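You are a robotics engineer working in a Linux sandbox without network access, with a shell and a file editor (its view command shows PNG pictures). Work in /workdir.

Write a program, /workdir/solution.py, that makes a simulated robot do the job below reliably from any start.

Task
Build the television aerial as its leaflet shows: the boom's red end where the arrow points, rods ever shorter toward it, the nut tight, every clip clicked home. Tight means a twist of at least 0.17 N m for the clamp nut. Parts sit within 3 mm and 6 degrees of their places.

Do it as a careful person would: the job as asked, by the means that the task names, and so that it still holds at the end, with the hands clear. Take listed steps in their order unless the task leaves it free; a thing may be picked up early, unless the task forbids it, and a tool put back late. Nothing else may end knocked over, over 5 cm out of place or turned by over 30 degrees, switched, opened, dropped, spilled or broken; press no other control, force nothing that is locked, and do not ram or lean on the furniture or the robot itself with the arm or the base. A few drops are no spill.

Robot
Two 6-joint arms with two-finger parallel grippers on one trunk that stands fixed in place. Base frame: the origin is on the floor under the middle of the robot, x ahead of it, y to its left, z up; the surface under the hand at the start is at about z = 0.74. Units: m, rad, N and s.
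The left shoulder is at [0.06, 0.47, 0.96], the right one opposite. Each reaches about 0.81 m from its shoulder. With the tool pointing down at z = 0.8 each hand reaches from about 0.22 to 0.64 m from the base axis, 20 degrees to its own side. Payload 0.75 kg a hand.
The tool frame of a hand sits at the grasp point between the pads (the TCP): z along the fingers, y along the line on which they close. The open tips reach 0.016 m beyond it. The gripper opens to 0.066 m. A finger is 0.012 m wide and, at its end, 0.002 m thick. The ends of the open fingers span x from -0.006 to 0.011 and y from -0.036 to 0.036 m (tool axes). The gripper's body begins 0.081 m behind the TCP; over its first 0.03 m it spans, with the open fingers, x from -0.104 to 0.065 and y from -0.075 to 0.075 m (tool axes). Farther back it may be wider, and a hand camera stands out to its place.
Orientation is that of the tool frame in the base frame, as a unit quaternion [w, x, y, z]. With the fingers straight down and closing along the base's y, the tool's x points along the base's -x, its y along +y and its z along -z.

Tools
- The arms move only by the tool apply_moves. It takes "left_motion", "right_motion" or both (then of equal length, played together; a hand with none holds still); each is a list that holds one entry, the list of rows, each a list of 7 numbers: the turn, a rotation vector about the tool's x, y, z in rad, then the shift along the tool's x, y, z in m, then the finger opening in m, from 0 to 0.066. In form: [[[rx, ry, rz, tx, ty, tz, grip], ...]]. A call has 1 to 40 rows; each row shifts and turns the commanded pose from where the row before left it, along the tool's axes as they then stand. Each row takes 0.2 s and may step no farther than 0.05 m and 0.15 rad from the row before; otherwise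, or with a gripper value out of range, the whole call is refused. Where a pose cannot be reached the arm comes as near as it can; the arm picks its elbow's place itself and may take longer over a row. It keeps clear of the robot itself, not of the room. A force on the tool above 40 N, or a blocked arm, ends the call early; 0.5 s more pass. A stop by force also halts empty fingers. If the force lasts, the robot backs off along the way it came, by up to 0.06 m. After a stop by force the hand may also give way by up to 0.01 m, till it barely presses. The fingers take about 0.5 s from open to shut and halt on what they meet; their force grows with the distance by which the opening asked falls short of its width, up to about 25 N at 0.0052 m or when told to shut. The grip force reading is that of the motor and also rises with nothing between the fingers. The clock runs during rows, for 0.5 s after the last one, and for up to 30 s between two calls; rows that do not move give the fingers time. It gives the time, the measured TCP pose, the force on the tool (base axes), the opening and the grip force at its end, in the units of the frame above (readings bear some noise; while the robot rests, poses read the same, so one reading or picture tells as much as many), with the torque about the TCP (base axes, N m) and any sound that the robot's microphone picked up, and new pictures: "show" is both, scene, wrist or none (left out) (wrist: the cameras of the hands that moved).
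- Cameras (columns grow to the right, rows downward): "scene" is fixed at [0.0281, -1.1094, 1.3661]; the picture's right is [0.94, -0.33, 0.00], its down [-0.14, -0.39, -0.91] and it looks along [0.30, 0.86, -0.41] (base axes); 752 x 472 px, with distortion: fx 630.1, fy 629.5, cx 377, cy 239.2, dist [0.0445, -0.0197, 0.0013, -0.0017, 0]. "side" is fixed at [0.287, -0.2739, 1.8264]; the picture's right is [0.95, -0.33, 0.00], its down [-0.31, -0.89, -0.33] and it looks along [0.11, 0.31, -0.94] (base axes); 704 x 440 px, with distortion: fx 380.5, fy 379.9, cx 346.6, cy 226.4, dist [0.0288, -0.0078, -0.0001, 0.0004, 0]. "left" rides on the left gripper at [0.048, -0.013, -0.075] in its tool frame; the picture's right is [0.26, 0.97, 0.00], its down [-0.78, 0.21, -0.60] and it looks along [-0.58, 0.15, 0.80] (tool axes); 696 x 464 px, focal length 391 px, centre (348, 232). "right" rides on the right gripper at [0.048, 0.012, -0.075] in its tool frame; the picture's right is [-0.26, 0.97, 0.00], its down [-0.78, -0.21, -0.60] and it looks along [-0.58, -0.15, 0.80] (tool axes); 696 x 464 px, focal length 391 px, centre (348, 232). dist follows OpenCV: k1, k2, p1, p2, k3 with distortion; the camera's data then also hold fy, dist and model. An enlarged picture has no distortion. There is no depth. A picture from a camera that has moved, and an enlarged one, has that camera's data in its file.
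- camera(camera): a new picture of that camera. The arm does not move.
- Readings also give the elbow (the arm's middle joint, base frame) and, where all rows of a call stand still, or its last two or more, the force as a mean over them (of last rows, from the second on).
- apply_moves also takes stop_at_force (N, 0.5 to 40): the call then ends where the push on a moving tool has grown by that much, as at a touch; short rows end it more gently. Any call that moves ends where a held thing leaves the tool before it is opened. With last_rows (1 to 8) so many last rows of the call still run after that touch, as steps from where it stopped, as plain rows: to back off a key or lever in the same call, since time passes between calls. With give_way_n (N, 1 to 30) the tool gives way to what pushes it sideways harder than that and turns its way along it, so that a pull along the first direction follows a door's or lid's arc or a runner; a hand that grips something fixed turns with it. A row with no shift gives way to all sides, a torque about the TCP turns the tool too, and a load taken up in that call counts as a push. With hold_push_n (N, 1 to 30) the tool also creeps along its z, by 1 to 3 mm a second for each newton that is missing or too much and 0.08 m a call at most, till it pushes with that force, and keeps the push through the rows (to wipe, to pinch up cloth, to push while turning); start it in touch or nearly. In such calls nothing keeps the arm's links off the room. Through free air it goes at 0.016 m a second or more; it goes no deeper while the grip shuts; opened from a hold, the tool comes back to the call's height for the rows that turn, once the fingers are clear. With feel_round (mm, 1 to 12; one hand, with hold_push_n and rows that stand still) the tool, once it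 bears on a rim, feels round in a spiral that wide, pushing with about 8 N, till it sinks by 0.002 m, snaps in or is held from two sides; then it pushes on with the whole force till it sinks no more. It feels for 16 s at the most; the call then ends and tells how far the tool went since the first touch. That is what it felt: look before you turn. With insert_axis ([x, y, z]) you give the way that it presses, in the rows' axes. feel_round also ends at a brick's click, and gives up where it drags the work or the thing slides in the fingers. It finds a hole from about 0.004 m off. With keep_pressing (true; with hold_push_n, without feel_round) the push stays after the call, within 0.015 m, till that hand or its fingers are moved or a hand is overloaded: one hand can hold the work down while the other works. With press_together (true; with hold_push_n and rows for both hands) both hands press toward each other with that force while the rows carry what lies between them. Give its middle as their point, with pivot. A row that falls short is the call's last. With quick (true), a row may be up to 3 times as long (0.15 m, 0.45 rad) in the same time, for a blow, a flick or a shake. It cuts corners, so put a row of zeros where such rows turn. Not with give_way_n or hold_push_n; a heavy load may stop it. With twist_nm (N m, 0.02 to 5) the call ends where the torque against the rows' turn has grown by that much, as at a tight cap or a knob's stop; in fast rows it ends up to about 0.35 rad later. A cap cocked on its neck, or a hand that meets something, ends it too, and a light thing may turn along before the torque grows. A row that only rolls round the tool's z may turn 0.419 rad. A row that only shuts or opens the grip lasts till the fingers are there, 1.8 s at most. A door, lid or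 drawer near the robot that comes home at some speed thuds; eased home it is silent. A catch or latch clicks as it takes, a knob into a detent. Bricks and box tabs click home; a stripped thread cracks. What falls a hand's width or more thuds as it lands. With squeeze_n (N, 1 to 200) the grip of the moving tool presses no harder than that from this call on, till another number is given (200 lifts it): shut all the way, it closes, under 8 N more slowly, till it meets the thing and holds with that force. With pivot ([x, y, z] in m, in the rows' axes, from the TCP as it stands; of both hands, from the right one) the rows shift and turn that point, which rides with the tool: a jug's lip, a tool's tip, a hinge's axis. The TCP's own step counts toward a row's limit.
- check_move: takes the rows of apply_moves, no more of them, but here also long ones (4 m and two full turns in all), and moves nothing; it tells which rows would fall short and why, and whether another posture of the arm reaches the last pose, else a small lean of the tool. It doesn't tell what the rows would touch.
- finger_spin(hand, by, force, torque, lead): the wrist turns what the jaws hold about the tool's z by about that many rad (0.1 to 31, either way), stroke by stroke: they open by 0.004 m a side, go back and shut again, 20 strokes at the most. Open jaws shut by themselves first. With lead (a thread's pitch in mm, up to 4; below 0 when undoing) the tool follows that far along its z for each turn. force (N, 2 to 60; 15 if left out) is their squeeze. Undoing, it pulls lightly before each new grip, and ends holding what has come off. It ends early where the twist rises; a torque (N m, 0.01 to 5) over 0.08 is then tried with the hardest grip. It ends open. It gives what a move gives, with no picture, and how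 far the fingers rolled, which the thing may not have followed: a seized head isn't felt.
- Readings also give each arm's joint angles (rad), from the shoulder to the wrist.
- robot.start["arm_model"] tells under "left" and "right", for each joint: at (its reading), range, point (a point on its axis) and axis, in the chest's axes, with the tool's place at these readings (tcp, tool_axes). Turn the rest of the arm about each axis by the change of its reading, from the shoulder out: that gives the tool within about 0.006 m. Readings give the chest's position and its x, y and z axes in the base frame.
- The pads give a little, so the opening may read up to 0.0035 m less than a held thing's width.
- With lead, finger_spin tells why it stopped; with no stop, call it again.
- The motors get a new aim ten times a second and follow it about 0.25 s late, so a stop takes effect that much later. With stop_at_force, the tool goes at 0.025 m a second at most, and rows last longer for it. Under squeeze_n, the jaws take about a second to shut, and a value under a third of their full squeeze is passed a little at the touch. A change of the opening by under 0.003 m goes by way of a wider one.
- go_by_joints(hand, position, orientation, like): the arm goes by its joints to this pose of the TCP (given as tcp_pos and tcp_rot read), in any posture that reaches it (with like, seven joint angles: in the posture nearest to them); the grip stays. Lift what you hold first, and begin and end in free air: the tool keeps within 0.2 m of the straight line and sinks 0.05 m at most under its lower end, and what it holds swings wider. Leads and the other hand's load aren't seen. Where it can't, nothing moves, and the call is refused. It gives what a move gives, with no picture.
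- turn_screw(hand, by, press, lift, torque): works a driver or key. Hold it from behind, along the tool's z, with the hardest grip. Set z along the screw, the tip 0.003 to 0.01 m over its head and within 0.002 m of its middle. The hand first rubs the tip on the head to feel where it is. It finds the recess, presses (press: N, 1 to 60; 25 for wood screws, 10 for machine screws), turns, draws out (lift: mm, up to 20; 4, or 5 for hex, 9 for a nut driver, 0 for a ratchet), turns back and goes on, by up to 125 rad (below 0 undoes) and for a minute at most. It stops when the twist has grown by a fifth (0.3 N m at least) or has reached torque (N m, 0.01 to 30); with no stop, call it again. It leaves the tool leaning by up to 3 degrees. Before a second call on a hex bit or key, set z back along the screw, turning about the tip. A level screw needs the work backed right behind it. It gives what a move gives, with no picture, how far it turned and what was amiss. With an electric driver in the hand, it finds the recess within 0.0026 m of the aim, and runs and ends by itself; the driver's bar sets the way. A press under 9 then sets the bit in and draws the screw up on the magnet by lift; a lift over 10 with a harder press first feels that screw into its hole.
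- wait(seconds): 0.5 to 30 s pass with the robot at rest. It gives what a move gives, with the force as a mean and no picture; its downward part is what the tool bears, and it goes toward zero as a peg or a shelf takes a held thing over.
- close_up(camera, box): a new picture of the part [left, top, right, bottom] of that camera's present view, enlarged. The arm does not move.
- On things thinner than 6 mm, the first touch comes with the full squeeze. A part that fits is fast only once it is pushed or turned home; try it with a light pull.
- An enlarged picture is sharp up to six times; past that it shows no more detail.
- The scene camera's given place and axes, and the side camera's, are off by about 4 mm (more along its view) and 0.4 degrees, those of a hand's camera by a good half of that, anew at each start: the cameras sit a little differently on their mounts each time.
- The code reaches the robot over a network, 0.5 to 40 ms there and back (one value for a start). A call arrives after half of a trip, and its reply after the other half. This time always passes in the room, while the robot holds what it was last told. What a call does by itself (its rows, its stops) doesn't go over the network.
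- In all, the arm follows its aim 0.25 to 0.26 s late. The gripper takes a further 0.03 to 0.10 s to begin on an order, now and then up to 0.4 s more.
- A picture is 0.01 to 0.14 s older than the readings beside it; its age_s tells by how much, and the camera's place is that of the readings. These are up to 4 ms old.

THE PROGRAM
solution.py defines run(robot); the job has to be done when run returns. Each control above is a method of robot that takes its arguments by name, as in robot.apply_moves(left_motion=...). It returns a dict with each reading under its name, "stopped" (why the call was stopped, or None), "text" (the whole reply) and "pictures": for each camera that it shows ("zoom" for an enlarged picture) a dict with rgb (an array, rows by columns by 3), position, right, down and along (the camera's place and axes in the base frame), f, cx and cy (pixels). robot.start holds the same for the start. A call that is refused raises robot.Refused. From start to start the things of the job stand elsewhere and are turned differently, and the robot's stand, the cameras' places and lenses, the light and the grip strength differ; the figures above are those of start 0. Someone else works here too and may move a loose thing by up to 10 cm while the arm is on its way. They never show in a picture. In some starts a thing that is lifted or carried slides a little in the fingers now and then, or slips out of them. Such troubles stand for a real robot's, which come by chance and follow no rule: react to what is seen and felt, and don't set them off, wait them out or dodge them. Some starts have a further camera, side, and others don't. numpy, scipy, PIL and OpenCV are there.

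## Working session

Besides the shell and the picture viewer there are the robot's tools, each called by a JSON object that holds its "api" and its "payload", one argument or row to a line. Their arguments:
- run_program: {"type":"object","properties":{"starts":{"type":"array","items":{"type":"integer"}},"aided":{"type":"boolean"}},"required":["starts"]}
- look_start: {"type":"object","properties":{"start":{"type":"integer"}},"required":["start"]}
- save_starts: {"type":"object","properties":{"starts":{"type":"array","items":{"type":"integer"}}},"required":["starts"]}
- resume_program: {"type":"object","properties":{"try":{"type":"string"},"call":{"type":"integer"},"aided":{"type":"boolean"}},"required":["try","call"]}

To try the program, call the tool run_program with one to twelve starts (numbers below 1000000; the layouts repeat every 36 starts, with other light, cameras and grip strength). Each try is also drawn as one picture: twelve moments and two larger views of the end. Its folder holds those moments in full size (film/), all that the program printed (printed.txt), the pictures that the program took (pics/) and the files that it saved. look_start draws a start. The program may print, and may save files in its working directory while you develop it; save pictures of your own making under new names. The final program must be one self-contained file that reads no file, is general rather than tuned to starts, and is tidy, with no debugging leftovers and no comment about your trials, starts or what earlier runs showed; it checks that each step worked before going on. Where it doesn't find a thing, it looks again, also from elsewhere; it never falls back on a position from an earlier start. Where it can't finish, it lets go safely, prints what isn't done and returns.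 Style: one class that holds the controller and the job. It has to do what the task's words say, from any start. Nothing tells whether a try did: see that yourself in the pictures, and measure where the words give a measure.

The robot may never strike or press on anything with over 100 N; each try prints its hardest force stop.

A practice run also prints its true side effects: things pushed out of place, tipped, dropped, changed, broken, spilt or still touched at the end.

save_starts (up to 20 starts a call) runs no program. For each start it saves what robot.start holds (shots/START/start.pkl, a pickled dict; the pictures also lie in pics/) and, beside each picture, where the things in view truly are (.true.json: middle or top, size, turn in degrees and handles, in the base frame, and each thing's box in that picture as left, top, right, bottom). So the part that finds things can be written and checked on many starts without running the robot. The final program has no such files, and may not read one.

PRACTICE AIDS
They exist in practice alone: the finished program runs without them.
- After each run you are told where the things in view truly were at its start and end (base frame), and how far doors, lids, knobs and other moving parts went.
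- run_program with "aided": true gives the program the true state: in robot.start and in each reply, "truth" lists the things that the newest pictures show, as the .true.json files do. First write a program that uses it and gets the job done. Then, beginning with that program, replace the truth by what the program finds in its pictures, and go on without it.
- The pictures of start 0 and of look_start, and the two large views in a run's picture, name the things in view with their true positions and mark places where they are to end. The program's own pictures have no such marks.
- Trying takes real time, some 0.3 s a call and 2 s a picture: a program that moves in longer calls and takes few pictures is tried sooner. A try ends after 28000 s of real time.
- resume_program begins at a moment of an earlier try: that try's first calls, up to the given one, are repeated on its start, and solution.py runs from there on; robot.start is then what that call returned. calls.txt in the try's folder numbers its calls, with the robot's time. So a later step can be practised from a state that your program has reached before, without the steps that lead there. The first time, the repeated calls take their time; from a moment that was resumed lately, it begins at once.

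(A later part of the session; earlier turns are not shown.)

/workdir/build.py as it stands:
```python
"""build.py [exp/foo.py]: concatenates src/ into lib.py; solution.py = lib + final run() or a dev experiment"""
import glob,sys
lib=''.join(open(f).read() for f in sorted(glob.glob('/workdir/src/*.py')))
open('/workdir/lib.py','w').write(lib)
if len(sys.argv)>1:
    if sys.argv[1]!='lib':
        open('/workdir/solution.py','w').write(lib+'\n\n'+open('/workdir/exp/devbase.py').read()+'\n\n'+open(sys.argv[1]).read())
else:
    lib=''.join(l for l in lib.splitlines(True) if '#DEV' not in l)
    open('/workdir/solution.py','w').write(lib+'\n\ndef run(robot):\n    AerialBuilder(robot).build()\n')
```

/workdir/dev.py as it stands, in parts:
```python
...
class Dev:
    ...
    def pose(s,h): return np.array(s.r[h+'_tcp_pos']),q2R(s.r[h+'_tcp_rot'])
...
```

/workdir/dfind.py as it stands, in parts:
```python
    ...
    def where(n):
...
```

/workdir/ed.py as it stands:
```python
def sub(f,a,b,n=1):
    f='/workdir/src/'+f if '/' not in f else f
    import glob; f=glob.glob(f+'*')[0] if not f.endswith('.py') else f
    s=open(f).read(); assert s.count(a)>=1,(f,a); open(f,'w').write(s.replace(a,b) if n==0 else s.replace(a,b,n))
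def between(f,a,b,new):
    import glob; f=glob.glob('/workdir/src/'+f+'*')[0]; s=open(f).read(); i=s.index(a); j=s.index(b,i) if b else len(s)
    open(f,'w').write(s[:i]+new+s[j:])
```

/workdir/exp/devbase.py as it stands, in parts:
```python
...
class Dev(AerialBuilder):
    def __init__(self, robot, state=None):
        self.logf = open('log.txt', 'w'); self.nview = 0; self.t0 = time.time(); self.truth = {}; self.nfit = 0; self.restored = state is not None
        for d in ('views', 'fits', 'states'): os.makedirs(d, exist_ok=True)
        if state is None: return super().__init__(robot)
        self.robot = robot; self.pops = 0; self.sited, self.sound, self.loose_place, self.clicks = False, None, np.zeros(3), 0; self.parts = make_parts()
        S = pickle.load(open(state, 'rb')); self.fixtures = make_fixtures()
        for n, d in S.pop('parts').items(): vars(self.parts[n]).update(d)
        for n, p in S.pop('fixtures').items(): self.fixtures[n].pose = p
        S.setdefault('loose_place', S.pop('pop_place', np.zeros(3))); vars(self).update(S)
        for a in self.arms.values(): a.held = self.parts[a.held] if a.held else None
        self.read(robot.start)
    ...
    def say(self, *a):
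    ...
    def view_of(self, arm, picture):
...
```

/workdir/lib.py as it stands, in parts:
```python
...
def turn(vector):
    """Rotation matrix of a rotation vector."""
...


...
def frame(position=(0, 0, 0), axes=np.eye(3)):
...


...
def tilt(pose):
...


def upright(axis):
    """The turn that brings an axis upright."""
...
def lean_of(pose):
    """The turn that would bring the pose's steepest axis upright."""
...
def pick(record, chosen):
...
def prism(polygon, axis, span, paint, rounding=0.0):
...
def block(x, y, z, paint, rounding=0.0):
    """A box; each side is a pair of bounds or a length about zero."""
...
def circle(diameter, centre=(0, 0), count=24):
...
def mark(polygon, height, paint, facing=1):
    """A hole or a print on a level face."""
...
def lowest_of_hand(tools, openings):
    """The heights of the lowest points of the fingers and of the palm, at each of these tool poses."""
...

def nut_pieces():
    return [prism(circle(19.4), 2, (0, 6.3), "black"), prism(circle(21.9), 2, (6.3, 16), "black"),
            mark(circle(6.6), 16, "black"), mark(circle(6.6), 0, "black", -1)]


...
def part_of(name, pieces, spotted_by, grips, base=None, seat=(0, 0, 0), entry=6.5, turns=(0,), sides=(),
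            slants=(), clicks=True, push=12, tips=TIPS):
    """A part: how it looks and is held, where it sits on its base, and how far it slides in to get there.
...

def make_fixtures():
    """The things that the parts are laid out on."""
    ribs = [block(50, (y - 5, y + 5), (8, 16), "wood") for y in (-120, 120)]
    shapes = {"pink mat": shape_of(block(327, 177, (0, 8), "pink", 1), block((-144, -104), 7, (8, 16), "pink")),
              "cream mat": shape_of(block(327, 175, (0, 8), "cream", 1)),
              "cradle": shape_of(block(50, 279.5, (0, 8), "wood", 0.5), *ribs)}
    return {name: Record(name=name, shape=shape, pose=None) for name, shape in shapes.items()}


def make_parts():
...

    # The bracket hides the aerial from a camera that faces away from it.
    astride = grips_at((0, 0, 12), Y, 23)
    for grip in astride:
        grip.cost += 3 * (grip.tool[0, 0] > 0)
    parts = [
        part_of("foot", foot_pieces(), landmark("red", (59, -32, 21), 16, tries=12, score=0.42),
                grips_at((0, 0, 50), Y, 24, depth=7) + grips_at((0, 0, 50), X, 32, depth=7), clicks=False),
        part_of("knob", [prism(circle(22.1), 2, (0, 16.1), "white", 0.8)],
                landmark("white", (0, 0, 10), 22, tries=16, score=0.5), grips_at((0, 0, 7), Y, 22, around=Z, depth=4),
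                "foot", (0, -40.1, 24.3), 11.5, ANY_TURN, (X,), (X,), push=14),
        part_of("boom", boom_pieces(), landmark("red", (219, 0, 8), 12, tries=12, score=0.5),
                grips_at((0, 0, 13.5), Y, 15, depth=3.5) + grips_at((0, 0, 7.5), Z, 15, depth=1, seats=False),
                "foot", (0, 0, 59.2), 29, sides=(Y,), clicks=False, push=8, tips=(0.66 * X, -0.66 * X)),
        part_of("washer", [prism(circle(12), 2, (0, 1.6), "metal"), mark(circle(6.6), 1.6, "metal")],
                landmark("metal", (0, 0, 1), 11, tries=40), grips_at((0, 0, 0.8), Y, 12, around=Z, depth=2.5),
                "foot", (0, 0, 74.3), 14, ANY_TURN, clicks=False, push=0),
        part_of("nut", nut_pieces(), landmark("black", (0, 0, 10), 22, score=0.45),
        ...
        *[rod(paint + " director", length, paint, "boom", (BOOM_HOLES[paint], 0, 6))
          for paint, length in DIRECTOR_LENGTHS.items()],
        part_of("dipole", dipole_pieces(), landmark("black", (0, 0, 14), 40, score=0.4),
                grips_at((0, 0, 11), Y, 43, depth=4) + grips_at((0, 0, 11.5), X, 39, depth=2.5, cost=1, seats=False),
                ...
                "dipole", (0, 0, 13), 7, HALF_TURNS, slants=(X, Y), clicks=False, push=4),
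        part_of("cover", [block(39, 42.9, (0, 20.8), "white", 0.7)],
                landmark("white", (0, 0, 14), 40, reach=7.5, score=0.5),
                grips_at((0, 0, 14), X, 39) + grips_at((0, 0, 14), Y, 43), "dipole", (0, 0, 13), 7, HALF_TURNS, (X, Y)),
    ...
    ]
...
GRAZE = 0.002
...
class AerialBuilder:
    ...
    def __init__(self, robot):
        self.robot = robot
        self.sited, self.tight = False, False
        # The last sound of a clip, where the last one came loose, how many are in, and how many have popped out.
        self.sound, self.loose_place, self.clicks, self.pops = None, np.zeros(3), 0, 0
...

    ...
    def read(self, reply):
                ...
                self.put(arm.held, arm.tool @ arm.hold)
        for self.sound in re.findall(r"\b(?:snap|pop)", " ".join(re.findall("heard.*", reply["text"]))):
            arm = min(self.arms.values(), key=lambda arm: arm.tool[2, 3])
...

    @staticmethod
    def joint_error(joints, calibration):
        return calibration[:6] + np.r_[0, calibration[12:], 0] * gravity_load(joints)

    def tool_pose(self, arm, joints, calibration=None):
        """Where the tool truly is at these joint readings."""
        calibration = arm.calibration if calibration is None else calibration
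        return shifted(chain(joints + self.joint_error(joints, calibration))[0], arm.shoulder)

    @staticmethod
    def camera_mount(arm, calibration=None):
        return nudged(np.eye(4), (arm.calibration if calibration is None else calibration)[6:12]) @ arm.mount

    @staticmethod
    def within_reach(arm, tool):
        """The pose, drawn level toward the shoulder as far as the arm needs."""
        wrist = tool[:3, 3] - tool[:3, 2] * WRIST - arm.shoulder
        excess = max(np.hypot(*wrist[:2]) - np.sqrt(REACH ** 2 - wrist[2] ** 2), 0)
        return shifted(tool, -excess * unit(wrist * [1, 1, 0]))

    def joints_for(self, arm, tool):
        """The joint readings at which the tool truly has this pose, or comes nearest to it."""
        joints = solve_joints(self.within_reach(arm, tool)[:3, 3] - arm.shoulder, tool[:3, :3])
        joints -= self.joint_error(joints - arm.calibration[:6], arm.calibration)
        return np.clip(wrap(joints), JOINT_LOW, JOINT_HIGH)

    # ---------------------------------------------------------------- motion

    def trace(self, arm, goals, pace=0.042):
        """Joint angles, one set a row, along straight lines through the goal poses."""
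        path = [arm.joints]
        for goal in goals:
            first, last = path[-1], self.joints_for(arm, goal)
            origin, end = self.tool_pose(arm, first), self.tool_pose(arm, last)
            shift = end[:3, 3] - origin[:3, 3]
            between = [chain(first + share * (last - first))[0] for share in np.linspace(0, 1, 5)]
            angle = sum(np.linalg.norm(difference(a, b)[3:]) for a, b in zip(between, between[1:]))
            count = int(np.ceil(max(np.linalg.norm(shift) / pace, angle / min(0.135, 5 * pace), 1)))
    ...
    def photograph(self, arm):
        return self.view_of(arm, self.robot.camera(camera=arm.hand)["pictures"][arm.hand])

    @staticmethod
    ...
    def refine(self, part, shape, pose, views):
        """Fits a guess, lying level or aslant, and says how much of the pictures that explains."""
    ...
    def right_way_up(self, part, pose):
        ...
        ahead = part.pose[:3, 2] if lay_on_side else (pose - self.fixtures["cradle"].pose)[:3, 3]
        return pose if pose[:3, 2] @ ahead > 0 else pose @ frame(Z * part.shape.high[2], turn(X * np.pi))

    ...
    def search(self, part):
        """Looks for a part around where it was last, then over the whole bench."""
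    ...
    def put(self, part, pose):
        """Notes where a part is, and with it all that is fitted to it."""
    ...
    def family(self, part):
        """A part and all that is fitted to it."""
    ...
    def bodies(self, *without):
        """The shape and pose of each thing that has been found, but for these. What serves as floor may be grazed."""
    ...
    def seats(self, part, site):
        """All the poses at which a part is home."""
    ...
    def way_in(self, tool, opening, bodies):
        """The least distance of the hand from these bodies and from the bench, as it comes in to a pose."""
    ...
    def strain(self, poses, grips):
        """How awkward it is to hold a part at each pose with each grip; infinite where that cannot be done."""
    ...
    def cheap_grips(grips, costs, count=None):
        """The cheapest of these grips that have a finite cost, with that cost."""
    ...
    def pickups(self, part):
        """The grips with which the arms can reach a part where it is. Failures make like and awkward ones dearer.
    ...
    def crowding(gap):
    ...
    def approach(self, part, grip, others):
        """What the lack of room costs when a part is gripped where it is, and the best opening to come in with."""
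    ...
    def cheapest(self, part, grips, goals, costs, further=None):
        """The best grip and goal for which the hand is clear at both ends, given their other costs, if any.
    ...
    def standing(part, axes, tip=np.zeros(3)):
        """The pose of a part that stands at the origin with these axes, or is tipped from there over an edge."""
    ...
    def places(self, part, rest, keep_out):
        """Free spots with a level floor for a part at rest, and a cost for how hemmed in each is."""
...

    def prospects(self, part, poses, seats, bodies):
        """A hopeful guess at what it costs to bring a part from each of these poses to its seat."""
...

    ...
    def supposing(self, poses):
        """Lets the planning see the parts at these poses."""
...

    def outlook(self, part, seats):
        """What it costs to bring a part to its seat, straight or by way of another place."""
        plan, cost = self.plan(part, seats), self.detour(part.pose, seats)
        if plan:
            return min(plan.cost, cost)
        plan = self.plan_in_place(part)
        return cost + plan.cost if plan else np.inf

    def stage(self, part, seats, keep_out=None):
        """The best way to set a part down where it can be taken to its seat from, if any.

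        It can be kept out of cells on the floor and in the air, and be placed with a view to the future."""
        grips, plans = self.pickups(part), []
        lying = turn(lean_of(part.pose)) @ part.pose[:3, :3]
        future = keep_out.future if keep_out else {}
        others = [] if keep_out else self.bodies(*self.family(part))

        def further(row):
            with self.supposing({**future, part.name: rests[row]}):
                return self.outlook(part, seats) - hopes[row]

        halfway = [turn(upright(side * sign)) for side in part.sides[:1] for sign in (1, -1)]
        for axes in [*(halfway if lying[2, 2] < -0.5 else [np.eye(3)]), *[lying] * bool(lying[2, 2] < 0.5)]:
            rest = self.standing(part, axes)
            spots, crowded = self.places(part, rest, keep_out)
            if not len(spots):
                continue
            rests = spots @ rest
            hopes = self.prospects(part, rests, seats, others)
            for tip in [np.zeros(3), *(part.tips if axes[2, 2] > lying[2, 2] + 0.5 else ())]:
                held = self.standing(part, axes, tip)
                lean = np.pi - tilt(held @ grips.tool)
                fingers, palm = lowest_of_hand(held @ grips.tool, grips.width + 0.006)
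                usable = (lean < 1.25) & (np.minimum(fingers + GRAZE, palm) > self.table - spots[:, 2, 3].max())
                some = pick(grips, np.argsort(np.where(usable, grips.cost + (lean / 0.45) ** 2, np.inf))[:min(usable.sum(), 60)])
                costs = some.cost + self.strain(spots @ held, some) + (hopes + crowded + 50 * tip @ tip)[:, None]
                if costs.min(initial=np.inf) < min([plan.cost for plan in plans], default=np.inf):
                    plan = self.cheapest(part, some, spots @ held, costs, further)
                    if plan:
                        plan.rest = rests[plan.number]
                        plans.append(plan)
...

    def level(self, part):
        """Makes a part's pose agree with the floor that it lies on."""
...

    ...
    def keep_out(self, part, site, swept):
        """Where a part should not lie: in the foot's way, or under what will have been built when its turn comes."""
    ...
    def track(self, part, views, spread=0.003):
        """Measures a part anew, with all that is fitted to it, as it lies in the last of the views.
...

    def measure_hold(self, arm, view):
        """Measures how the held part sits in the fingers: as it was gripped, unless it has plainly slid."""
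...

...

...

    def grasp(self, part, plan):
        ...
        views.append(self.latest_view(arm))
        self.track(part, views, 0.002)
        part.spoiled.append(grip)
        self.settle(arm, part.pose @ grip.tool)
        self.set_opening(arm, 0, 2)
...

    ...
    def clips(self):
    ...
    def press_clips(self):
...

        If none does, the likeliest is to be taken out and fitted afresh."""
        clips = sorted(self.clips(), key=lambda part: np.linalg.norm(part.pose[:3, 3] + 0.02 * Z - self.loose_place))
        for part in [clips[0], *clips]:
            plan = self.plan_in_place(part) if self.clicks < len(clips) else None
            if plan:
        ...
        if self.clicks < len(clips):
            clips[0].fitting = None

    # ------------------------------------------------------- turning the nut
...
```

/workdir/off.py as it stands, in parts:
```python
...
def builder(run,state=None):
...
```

View /workdir/tmp/m.png

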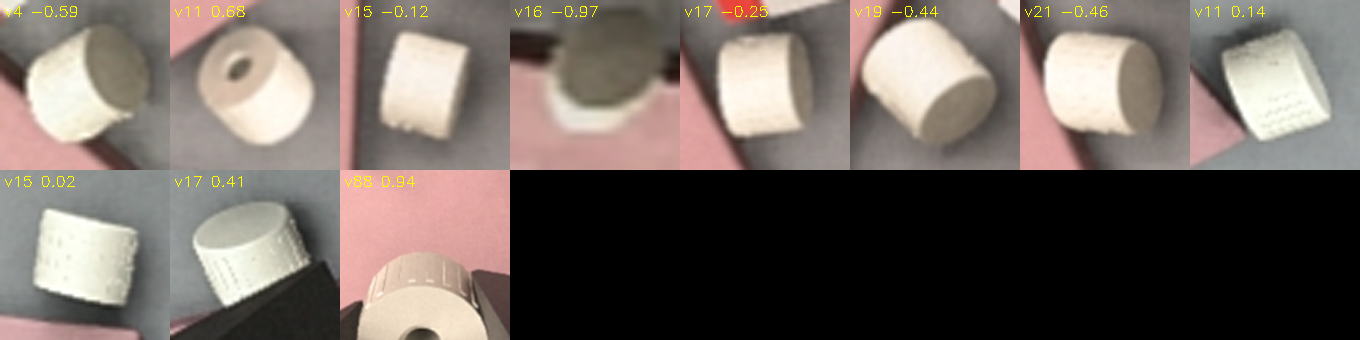

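```bash
cd /workdir && export OMP_NUM_THREADS=1; cat > tmp/t5.py <<'E'
from off import *
import sys
for st in (77,104):
    B=builder('050_start27',st); k=B.parts['knob']; B.level(k); print(k.pose.round(3), B.table)
    g=B.pickups(k); oth=B.bodies(k); seats=B.seats(k,B.parts['foot'].pose)
    rel=np.degrees(np.arccos(-g.tool[:,2,2])); 
    print(len(rel),'least rel lean',np.sort(rel)[:12])
    for i in np.argsort(rel)[:12]:
        gr=pick(g,i); t=k.pose@gr.tool; print(gr.hand,rel[i].round(),'cost %.1f'%gr.cost,'camside up' if t[2,0]>0 else 'cam down',np.array(lowest_of_hand(t,.028))*1e3-B.table*1e3,B.approach(k,gr,oth),'upright low',np.array(lowest_of_hand(gr.tool,.028))*1e3, 'seat',B.strain(seats,pick(g,[i])).min().round(1))
E
python3 tmp/t5.py
```

```text
[[ 0.05  0.12 -0.99  0.29]
 [-0.01  0.99  0.12 -0.25]
 [ 1.    0.01  0.05  0.75]
 [ 0.    0.    0.    1.  ]] 0.736627329712068
38 least rel lean [82.5 82.5 82.5 90.  90.  90.  90.  90.  90.  97.5 97.5 97.5]
1 82.0 cost 2.5 cam down [-1.83 31.94] (inf, np.float64(0.028999999999999998)) upright low [-11.05 -86.75] seat inf
1 83.0 cost 1.9 cam down [ 6.87 83.91] (np.float64(0.11671528241712467), np.float64(0.039999999999999994)) upright low [-11.05 -86.75] seat inf
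1 83.0 cost 1.3 cam down [ 2.07 69.35] (np.float64(0.9485500148406725), np.float64(0.034)) upright low [-11.05 -86.75] seat inf
1 90.0 cost 0.1 camside up [ 7.02 90.21] (np.float64(0.10667385876571996), np.float64(0.039999999999999994)) upright low [ -21.3 -102.3] seat inf
1 90.0 cost 2.4 camside up [-1.83 31.62] (inf, np.float64(0.028999999999999998)) upright low [ -21.3 -102.3] seat inf
1 90.0 cost 0.1 cam down [ 7.02 85.97] (np.float64(0.10406629744725623), np.float64(0.039999999999999994)) upright low [-15.7 -55.7] seat inf
1 90.0 cost 0.6 camside up [ 2.17 69.64] (np.float64(0.9153218043271092), np.float64(0.034)) upright low [ -21.3 -102.3] seat inf
1 90.0 cost 1.0 camside up [ 1.97 68.07] (np.float64(0.9969391504207712), np.float64(0.034)) upright low [ -21.3 -102.3] seat inf
1 90.0 cost 5.4 cam down [ 2.17 69.97] (np.float64(0.9145491034915174), np.float64(0.034)) upright low [-15.7 -55.7] seat inf
1 97.0 cost 0.8 camside up [ 1.41 63.32] (np.float64(1.220154683405174), np.float64(0.034)) upright low [ -31.5  -122.51] seat inf
1 97.0 cost 0.7 camside up [ 1.61 64.86] (np.float64(1.113744987364107), np.float64(0.034)) upright low [ -31.5  -122.51] seat inf
1 97.0 cost 0.2 camside up [ 6.42 91.85] (np.float64(0.10353239273787221), np.float64(0.039999999999999994)) upright low [ -31.5  -122.51] seat inf
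[[-0.01 -0.1   0.99  0.5 ]
 [ 0.   -0.99 -0.1  -0.11]
 [ 1.   -0.    0.01  0.75]
 [ 0.    0.    0.    1.  ]] 0.736627329712068
44 least rel lean [75.  75.  82.5 82.5 82.5 90.  90.  90.  90.  90.  90.  97.5]
1 75.0 cost 1.5 cam down [ 0.95 57.63] (np.float64(1.443925290503372), np.float64(0.034)) upright low [ -4.18 -69.59] seat inf
1 75.0 cost 1.8 camside up [ 0.94 60.61] (np.float64(1.4507202037631195), np.float64(0.034)) upright low [  1.12 -33.38] seat inf
1 83.0 cost 0.9 camside up [ 1.46 66.11] (np.float64(1.189098849499697), np.float64(0.034)) upright low [ -5.06 -44.98] seat inf
1 83.0 cost 2.3 cam down [ 6.5  80.76] (np.float64(0.042793150157110396), np.float64(0.039999999999999994)) upright low [-11.05 -86.75] seat inf
1 83.0 cost 0.9 cam down [ 1.46 66.88] (np.float64(1.1865200980621142), np.float64(0.034)) upright low [-11.05 -86.75] seat inf
1 90.0 cost 0.7 camside up [ 7.06 89.28] (np.float64(0.039072584735641055), np.float64(0.039999999999999994)) upright low [ -21.3 -102.3] seat inf
1 90.0 cost 0.7 cam down [ 1.98 69.9 ] (np.float64(0.9838132324257407), np.float64(0.034)) upright low [-15.7 -55.7] seat inf
1 90.0 cost 0.7 camside up [ 1.98 69.86] (np.float64(0.9839246174929315), np.float64(0.034)) upright low [ -21.3 -102.3] seat inf
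1 90.0 cost 2.4 cam down [-1.99 31.72] (inf, np.float64(0.028999999999999998)) upright low [-15.7 -55.7] seat inf
1 90.0 cost 0.8 cam down [ 7.06 88.73] (np.float64(0.03239833081608631), np.float64(0.039999999999999994)) upright low [-15.7 -55.7] seat inf
1 90.0 cost 3.6 camside up [-1.99 31.67] (inf, np.float64(0.028999999999999998)) upright low [ -21.3 -102.3] seat inf
1 97.0 cost 0.7 camside up [ 1.4  65.59] (np.float64(1.2249924100953589), np.float64(0.034)) upright low [ -31.5  -122.51] seat inf
```

```bash
cd /workdir && export OMP_NUM_THREADS=1 && grep -h "seat " runs/04[4-8]_start*/log.txt runs/050_start2[12356]/log.txt | python3 -c "
import sys,re,numpy as np,collections
d=collections.defaultdict(list)
for l in sys.stdin:
    m=re.search(r'seat (?:\w+ )?(director|reflector|\w+) (left|right) (\S+) \[(.*)\]',l); z=float(m.group(4).split()[-1]); d[m.group(1)].append(np.degrees(np.arccos(-z/100)))
for k,v in d.items(): v=np.sort(v); print(k,len(v),np.median(v).round(),v[-8:].round())
"
cat > tmp/e66.py <<'E'
from ed import *
sub('10_','''        part_of("knob", [prism(circle(22.1), 2, (0, 16.1), "white", 0.8)],
''','''        part_of("knob", [prism(circle(22.1), 2, (0, 16.1), "white", 0.8), mark(circle(5.6, count=12), 0, "white", -1)],
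''')
sub('10_','''        part_of("cover", [block(39, 42.9, (0, 20.8), "white", 0.7)],
''','''        part_of("cover", cover_pieces(),
''')
sub('10_','''def nut_pieces():''','''def cover_pieces():
    mouth = np.multiply([(1, 1), (-1, 1), (-1, -1), (1, -1)], (16.3, 18.3))
    return [block(39, 42.9, (0, 20.8), "white", 0.7), mark(mouth, 0, "white", -1)]


def nut_pieces():''')
sub('10_','''def make_fixtures():''','''def overturned(part, pose):
    """The pose at which a part takes up the same room with its top and underside swapped."""
    return pose @ frame(Z * part.shape.high[2], turn(X * np.pi))


def make_fixtures():''')
sub('57_','pose @ frame(Z * part.shape.high[2], turn(X * np.pi))','overturned(part, pose)')
sub('70_','''    def measure_hold(self''','''    def check_way_up(self, part, views):
        """Makes sure that a part which looks much the same upside down lies as was thought."""
        if part.name in ("knob", "nut", "cover") and part.fitting is None:
            thought, other = (self.refine(part, part.shape, pose, views)
                              for pose in (part.pose, overturned(part, part.pose)))
            self.say('   way up', thought.merit, other.merit)  #DEV
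            if other.merit > thought.merit + 3:
                self.put(part, overturned(part, part.pose))
                raise RuntimeError(f"the {part.name} lies the other way round")

    def measure_hold(self''')
sub('70_','''        self.track(part, views, 0.002)
        part.spoiled''','''        self.track(part, views, 0.002)
        self.check_way_up(part, views)
        part.spoiled''')
# sounds
sub('40_','''        for self.sound in re.findall''','''        self.listen(reply)

    def listen(self, reply):
        """Keeps count of the clips that are in, by their sounds."""
        for self.sound in re.findall''')
sub('50_','''        return self.view_of(arm, self.robot.camera(camera=arm.hand)["pictures"][arm.hand])
''','''        reply = self.robot.camera(camera=arm.hand)
        self.listen(reply)
        if 'heard' in reply['text']: self.say('   CAMERA', re.findall('heard.*', reply['text']))  #DEV
        return self.view_of(arm, reply["pictures"][arm.hand])
''')
sub('70_','''        If none does, the likeliest is to be taken out and fitted afresh."""
''','''        If none does, the likeliest is to be taken out and fitted afresh. Once that has snapped, all are in."""
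''')
sub('70_','''        for part in [clips[0], *clips]:
''','''        if clips[0] is self.refitted and self.sound == "snap":
            self.clicks, self.refitted = len(clips), None
        for part in [clips[0], *clips]:
''')
sub('70_','''            clips[0].fitting = None
''','''            clips[0].fitting, self.refitted = None, clips[0]
''')
sub('30_','''        self.sited, self.tight = False, False
''','''        self.sited, self.tight, self.refitted = False, False, None
''')
sub('/workdir/exp/devbase.py','self.pops = 0;','self.pops = 0; self.refitted = None;')
# planning
between('60_','    def prospects(self','    @staticmethod\n    def detour','''    @staticmethod
    def leaning(held, grips, floor=0.0):
        """What the hand's lean costs with each grip, for a part on a floor this high; infinite if it cannot be."""
        lean = np.pi - tilt(held @ grips.tool)
        fingers, palm = lowest_of_hand(held @ grips.tool, grips.width + 0.006)
        return np.where((lean < 1.25) & (np.minimum(fingers + GRAZE, palm) > -floor), (lean / 0.45) ** 2, np.inf)

    @staticmethod
    def better_axes(part, pose):
        """How to set down a part from this pose: upright, or from upside down on one of its sides."""
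        if pose[2, 2] > -0.7:
            return [np.eye(3)]
        return [turn(upright(side)) @ turn(Z * angle) for side in part.sides if side[2] == 0
                for angle in part.turns[::len(part.turns) // 6 or 1]]

    def righting(self, part, pose, grips):
        """What it costs with each grip to set down a part more upright than it is at this pose."""
        if pose[2, 2] > 0.7:
            return np.zeros(len(grips.cost))
        return np.min([self.leaning(self.standing(part, axes, tip), grips) + 50 * tip @ tip
                       for axes in self.better_axes(part, pose) for tip in (0 * Z, *part.tips)], 0)

    def prospects(self, part, rest, spots, seats, bodies):
        """A hopeful guess at what it costs to bring a part to its seat, from resting at each of these spots."""
        grips, poses = pick(part.grips, part.grips.seats), spots @ rest
        costs = grips.cost + 2 * self.strain(seats, grips)
        for column in np.argsort(costs.min(0))[:80]:
            tool, width = seats[costs[:, column].argmin()] @ grips.tool[column], grips.width[column]
            costs[:, column] += self.crowding(self.way_in(tool, width + 0.006, bodies)) - 100
        direct = self.cheap_grips(grips, np.where(costs.min(0) < 0, costs.min(0) + 100, np.inf), 24)
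        leans = self.leaning(rest, part.grips)
        onward = self.cheap_grips(part.grips, part.grips.cost + self.righting(part, rest, part.grips) + leans, 24)
        onward.cost -= self.leaning(rest, onward)
        direct, onward = ((some.cost + self.strain(poses, some)).min(1, initial=np.inf) for some in (direct, onward))
        return np.minimum(direct, self.detour(poses, seats) + onward)

''')
between('60_','    def outlook(self','    def level(self','''    def outlook(self, part, seats):
        """What it costs to bring a part to its seat, straight or by way of another place."""
        plan, detour = self.plan(part, seats), self.detour(part.pose, seats)
        cost = plan.cost if plan else np.inf
        if cost > detour:
            grips = self.pickups(part)
            plan = self.cheapest(part, grips, part.pose[None], grips.cost + self.righting(part, part.pose, grips)[None])
        return min(cost, detour + plan.cost) if plan else cost

    def stage(self, part, seats, keep_out=None):
        """The best way to set a part down where it can be taken to its seat from, if any.

        It can be kept out of cells on the floor and in the air, and be placed with a view to the future."""
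        grips, plans = self.pickups(part), []
        lying = turn(lean_of(part.pose)) @ part.pose[:3, :3]
        future = keep_out.future if keep_out else {}
        others = [] if keep_out else self.bodies(*self.family(part))

        def further(row):
            with self.supposing({**future, part.name: spots[row] @ rest}):
                return self.outlook(part, seats) - hopes[row]

        for axes in [*self.better_axes(part, lying), *[lying] * bool(lying[2, 2] < 0.5)]:
            rest = self.standing(part, axes)
            spots, crowded = self.places(part, rest, keep_out)
            if not len(spots):
                continue
            hopes = self.prospects(part, rest, spots, seats, others)
            for tip in [0 * Z, *(part.tips if axes[2, 2] > lying[2, 2] + 0.5 else ())]:
                held = self.standing(part, axes, tip)
                ease = grips.cost + self.leaning(held, grips, spots[:, 2, 3].max() - self.table)
                some = pick(grips, np.argsort(ease)[:min(np.isfinite(ease).sum(), 60)])
                costs = some.cost + self.strain(spots @ held, some) + (hopes + crowded + 50 * tip @ tip)[:, None]
                if costs.min(initial=np.inf) < min([plan.cost for plan in plans], default=np.inf):
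                    plan = self.cheapest(part, some, spots @ held, costs, further)
                    if plan:
                        plan.rest = spots[plan.number] @ rest
                        plans.append(plan)
        return min(plans, key=lambda plan: plan.cost, default=None)

''')
E
PYTHONPATH=. python3 tmp/e66.py; python3 build.py lib; cat tplan.py
```

```text
knob 37 7.0 [ 8.  8.  8. 15. 15. 15. 15. 15.]
boom 37 0.0 [ 0.  0.  0.  0. 15. 15. 15. 15.]
washer 38 0.0 [0. 0. 0. 7. 7. 7. 8. 8.]
nut 37 0.0 [ 8. 15. 15. 15. 37. 37. 59. 60.]
director 286 7.0 [30. 31. 31. 37. 37. 37. 37. 38.]
dipole 40 0.0 [ 7.  7.  7.  7.  8.  8.  8. 15.]
balun 35 0.0 [ 7.  8.  8. 15. 15. 22. 22. 22.]
cover 34 0.0 [7. 7. 7. 7. 7. 8. 8. 8.]
bracket 39 0.0 [15. 22. 23. 30. 30. 30. 31. 31.]
reflector 68 0.0 [7. 7. 7. 7. 8. 8. 8. 8.]
"""offline dry run of the planner on found layouts"""
from off import *
from tfind import survey_of
def dry(s,verbose=True):
    r=f'runs/033_start{s}'; r=r if os.path.isdir(r) else f'runs/018_start{s}'
    S=pickle.load(open(r+'/state.pkl','rb')); B=Off.__new__(Off); B.parts=make_parts(); B.fixtures=make_fixtures(); B.arms=S['arms']
    B.table,P=pickle.load(open(f'tmp/found{s}.pkl','rb'))
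    for n,p in {**B.parts,**B.fixtures}.items(): p.pose=P[n]
    for f in B.fixtures.values(): f.pose=frame([*f.pose[:2,3],B.table],turn(Z*heading(f.pose)))
    B.station=(P['pink mat'][1,3]+P['cream mat'][1,3])/2; out=[]; t0=time.time()
    def d(part,p): return '%s:%s%.0f(%.0f,%.0f)'%(part.name.split()[0],p.arm.hand[0],p.cost,np.degrees(np.pi-tilt(part.pose@p.grip.tool)),np.degrees(np.pi-tilt(p.goal@p.grip.tool)))+('' if p.rest is None and part.base else '->%.0f,%.0f,%.0f'%(p.goal[0,3]*1e3,p.goal[1,3]*1e3,np.degrees(heading(p.goal))))
    try:
        site=B.sites()[0][0]; out.append('st %.0f site %.0f %.0f %.0f foot %.0f %.0f %.0f |'%(B.station*1e3,*site[:2,3]*1e3,np.degrees(heading(site)),*P['foot'][:2,3]*1e3,np.degrees(heading(P['foot']))))
        for i in range(14):
            st=B.foot_step()
            if not st: break
            part,p=st; out.append(d(part,p)); B.put(part,p.goal if p.rest is None else p.rest); part.shifts+=1
        out.append('| %.0fs |'%(time.time()-t0))
        for part in list(B.parts.values())[1:]:
            if part.pose is None: out.append(part.name+' MISSING'); continue
            for i in range(5):
                mv,p=B.route(part)
                if p.rest is not None or p.cost>8 or verbose: out.append(d(mv,p))
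                if p.rest is None: part.fitting=inverse(B.parts[part.base].pose)@p.goal; B.put(part,p.goal); break
                B.put(mv,p.rest); mv.shifts+=1
            else: out.append('LOOP'); break
    except RuntimeError as e: out.append('ERR '+str(e))
    print(s,'%.0fs'%(time.time()-t0),' '.join(out),flush=True); return B
if __name__=='__main__':
    for s in sys.argv[1:]: dry(int(s),len(sys.argv)==2)
```

```bash
cd /workdir && ls && wc -l src/*.py && cat tplan.py
```

```text
__pycache__
an1.py
an2.py
an3.py
ba.py
ba2.py
body.py
build.py
c2.py
c3.py
c_fing.py
c_mount.py
c_parts.py
cad.py
camerr.py
dev.py
dfind.py
ed.py
endv.py
exp
kin.py
lib.py
mont.py
off.py
pics
rep.sh
runs
seq.py
shots
snaps.py
solution.py
src
start0
t1.py
t2.py
tall.sh
tfind.py
tfix.py
thold.py
tips.py
tmp
tplan.py
tq.py
tri.py
truths.py
why.py
   176 src/00_head.py
   156 src/05_shapes.py
    40 src/08_gripper.py
   242 src/10_parts.py
    26 src/30_class.py
   155 src/40_motion.py
   145 src/50_survey.py
   129 src/55_fit.py
   228 src/57_find.py
    88 src/58_search.py
   331 src/60_plan.py
   105 src/65_foot.py
   370 src/70_handle.py
   101 src/80_job.py
  2292 total
"""offline dry run of the planner on found layouts"""
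from off import *
from tfind import survey_of
def dry(s,verbose=True):
    r=f'runs/033_start{s}'; r=r if os.path.isdir(r) else f'runs/018_start{s}'
    S=pickle.load(open(r+'/state.pkl','rb')); B=Off.__new__(Off); B.parts=make_parts(); B.fixtures=make_fixtures(); B.arms=S['arms']
    B.table,P=pickle.load(open(f'tmp/found{s}.pkl','rb'))
    for n,p in {**B.parts,**B.fixtures}.items(): p.pose=P[n]
    for f in B.fixtures.values(): f.pose=frame([*f.pose[:2,3],B.table],turn(Z*heading(f.pose)))
    B.station=(P['pink mat'][1,3]+P['cream mat'][1,3])/2; out=[]; t0=time.time()
    def d(part,p): return '%s:%s%.0f(%.0f,%.0f)'%(part.name.split()[0],p.arm.hand[0],p.cost,np.degrees(np.pi-tilt(part.pose@p.grip.tool)),np.degrees(np.pi-tilt(p.goal@p.grip.tool)))+('' if p.rest is None and part.base else '->%.0f,%.0f,%.0f'%(p.goal[0,3]*1e3,p.goal[1,3]*1e3,np.degrees(heading(p.goal))))
    try:
        site=B.sites()[0][0]; out.append('st %.0f site %.0f %.0f %.0f foot %.0f %.0f %.0f |'%(B.station*1e3,*site[:2,3]*1e3,np.degrees(heading(site)),*P['foot'][:2,3]*1e3,np.degrees(heading(P['foot']))))
        for i in range(14):
            st=B.foot_step()
            if not st: break
            part,p=st; out.append(d(part,p)); B.put(part,p.goal if p.rest is None else p.rest); part.shifts+=1
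        out.append('| %.0fs |'%(time.time()-t0))
        for part in list(B.parts.values())[1:]:
            if part.pose is None: out.append(part.name+' MISSING'); continue
            for i in range(5):
                mv,p=B.route(part)
                if p.rest is not None or p.cost>8 or verbose: out.append(d(mv,p))
                if p.rest is None: part.fitting=inverse(B.parts[part.base].pose)@p.goal; B.put(part,p.goal); break
                B.put(mv,p.rest); mv.shifts+=1
            else: out.append('LOOP'); break
    except RuntimeError as e: out.append('ERR '+str(e))
    print(s,'%.0fs'%(time.time()-t0),' '.join(out),flush=True); return B
if __name__=='__main__':
    for s in sys.argv[1:]: dry(int(s),len(sys.argv)==2)
```

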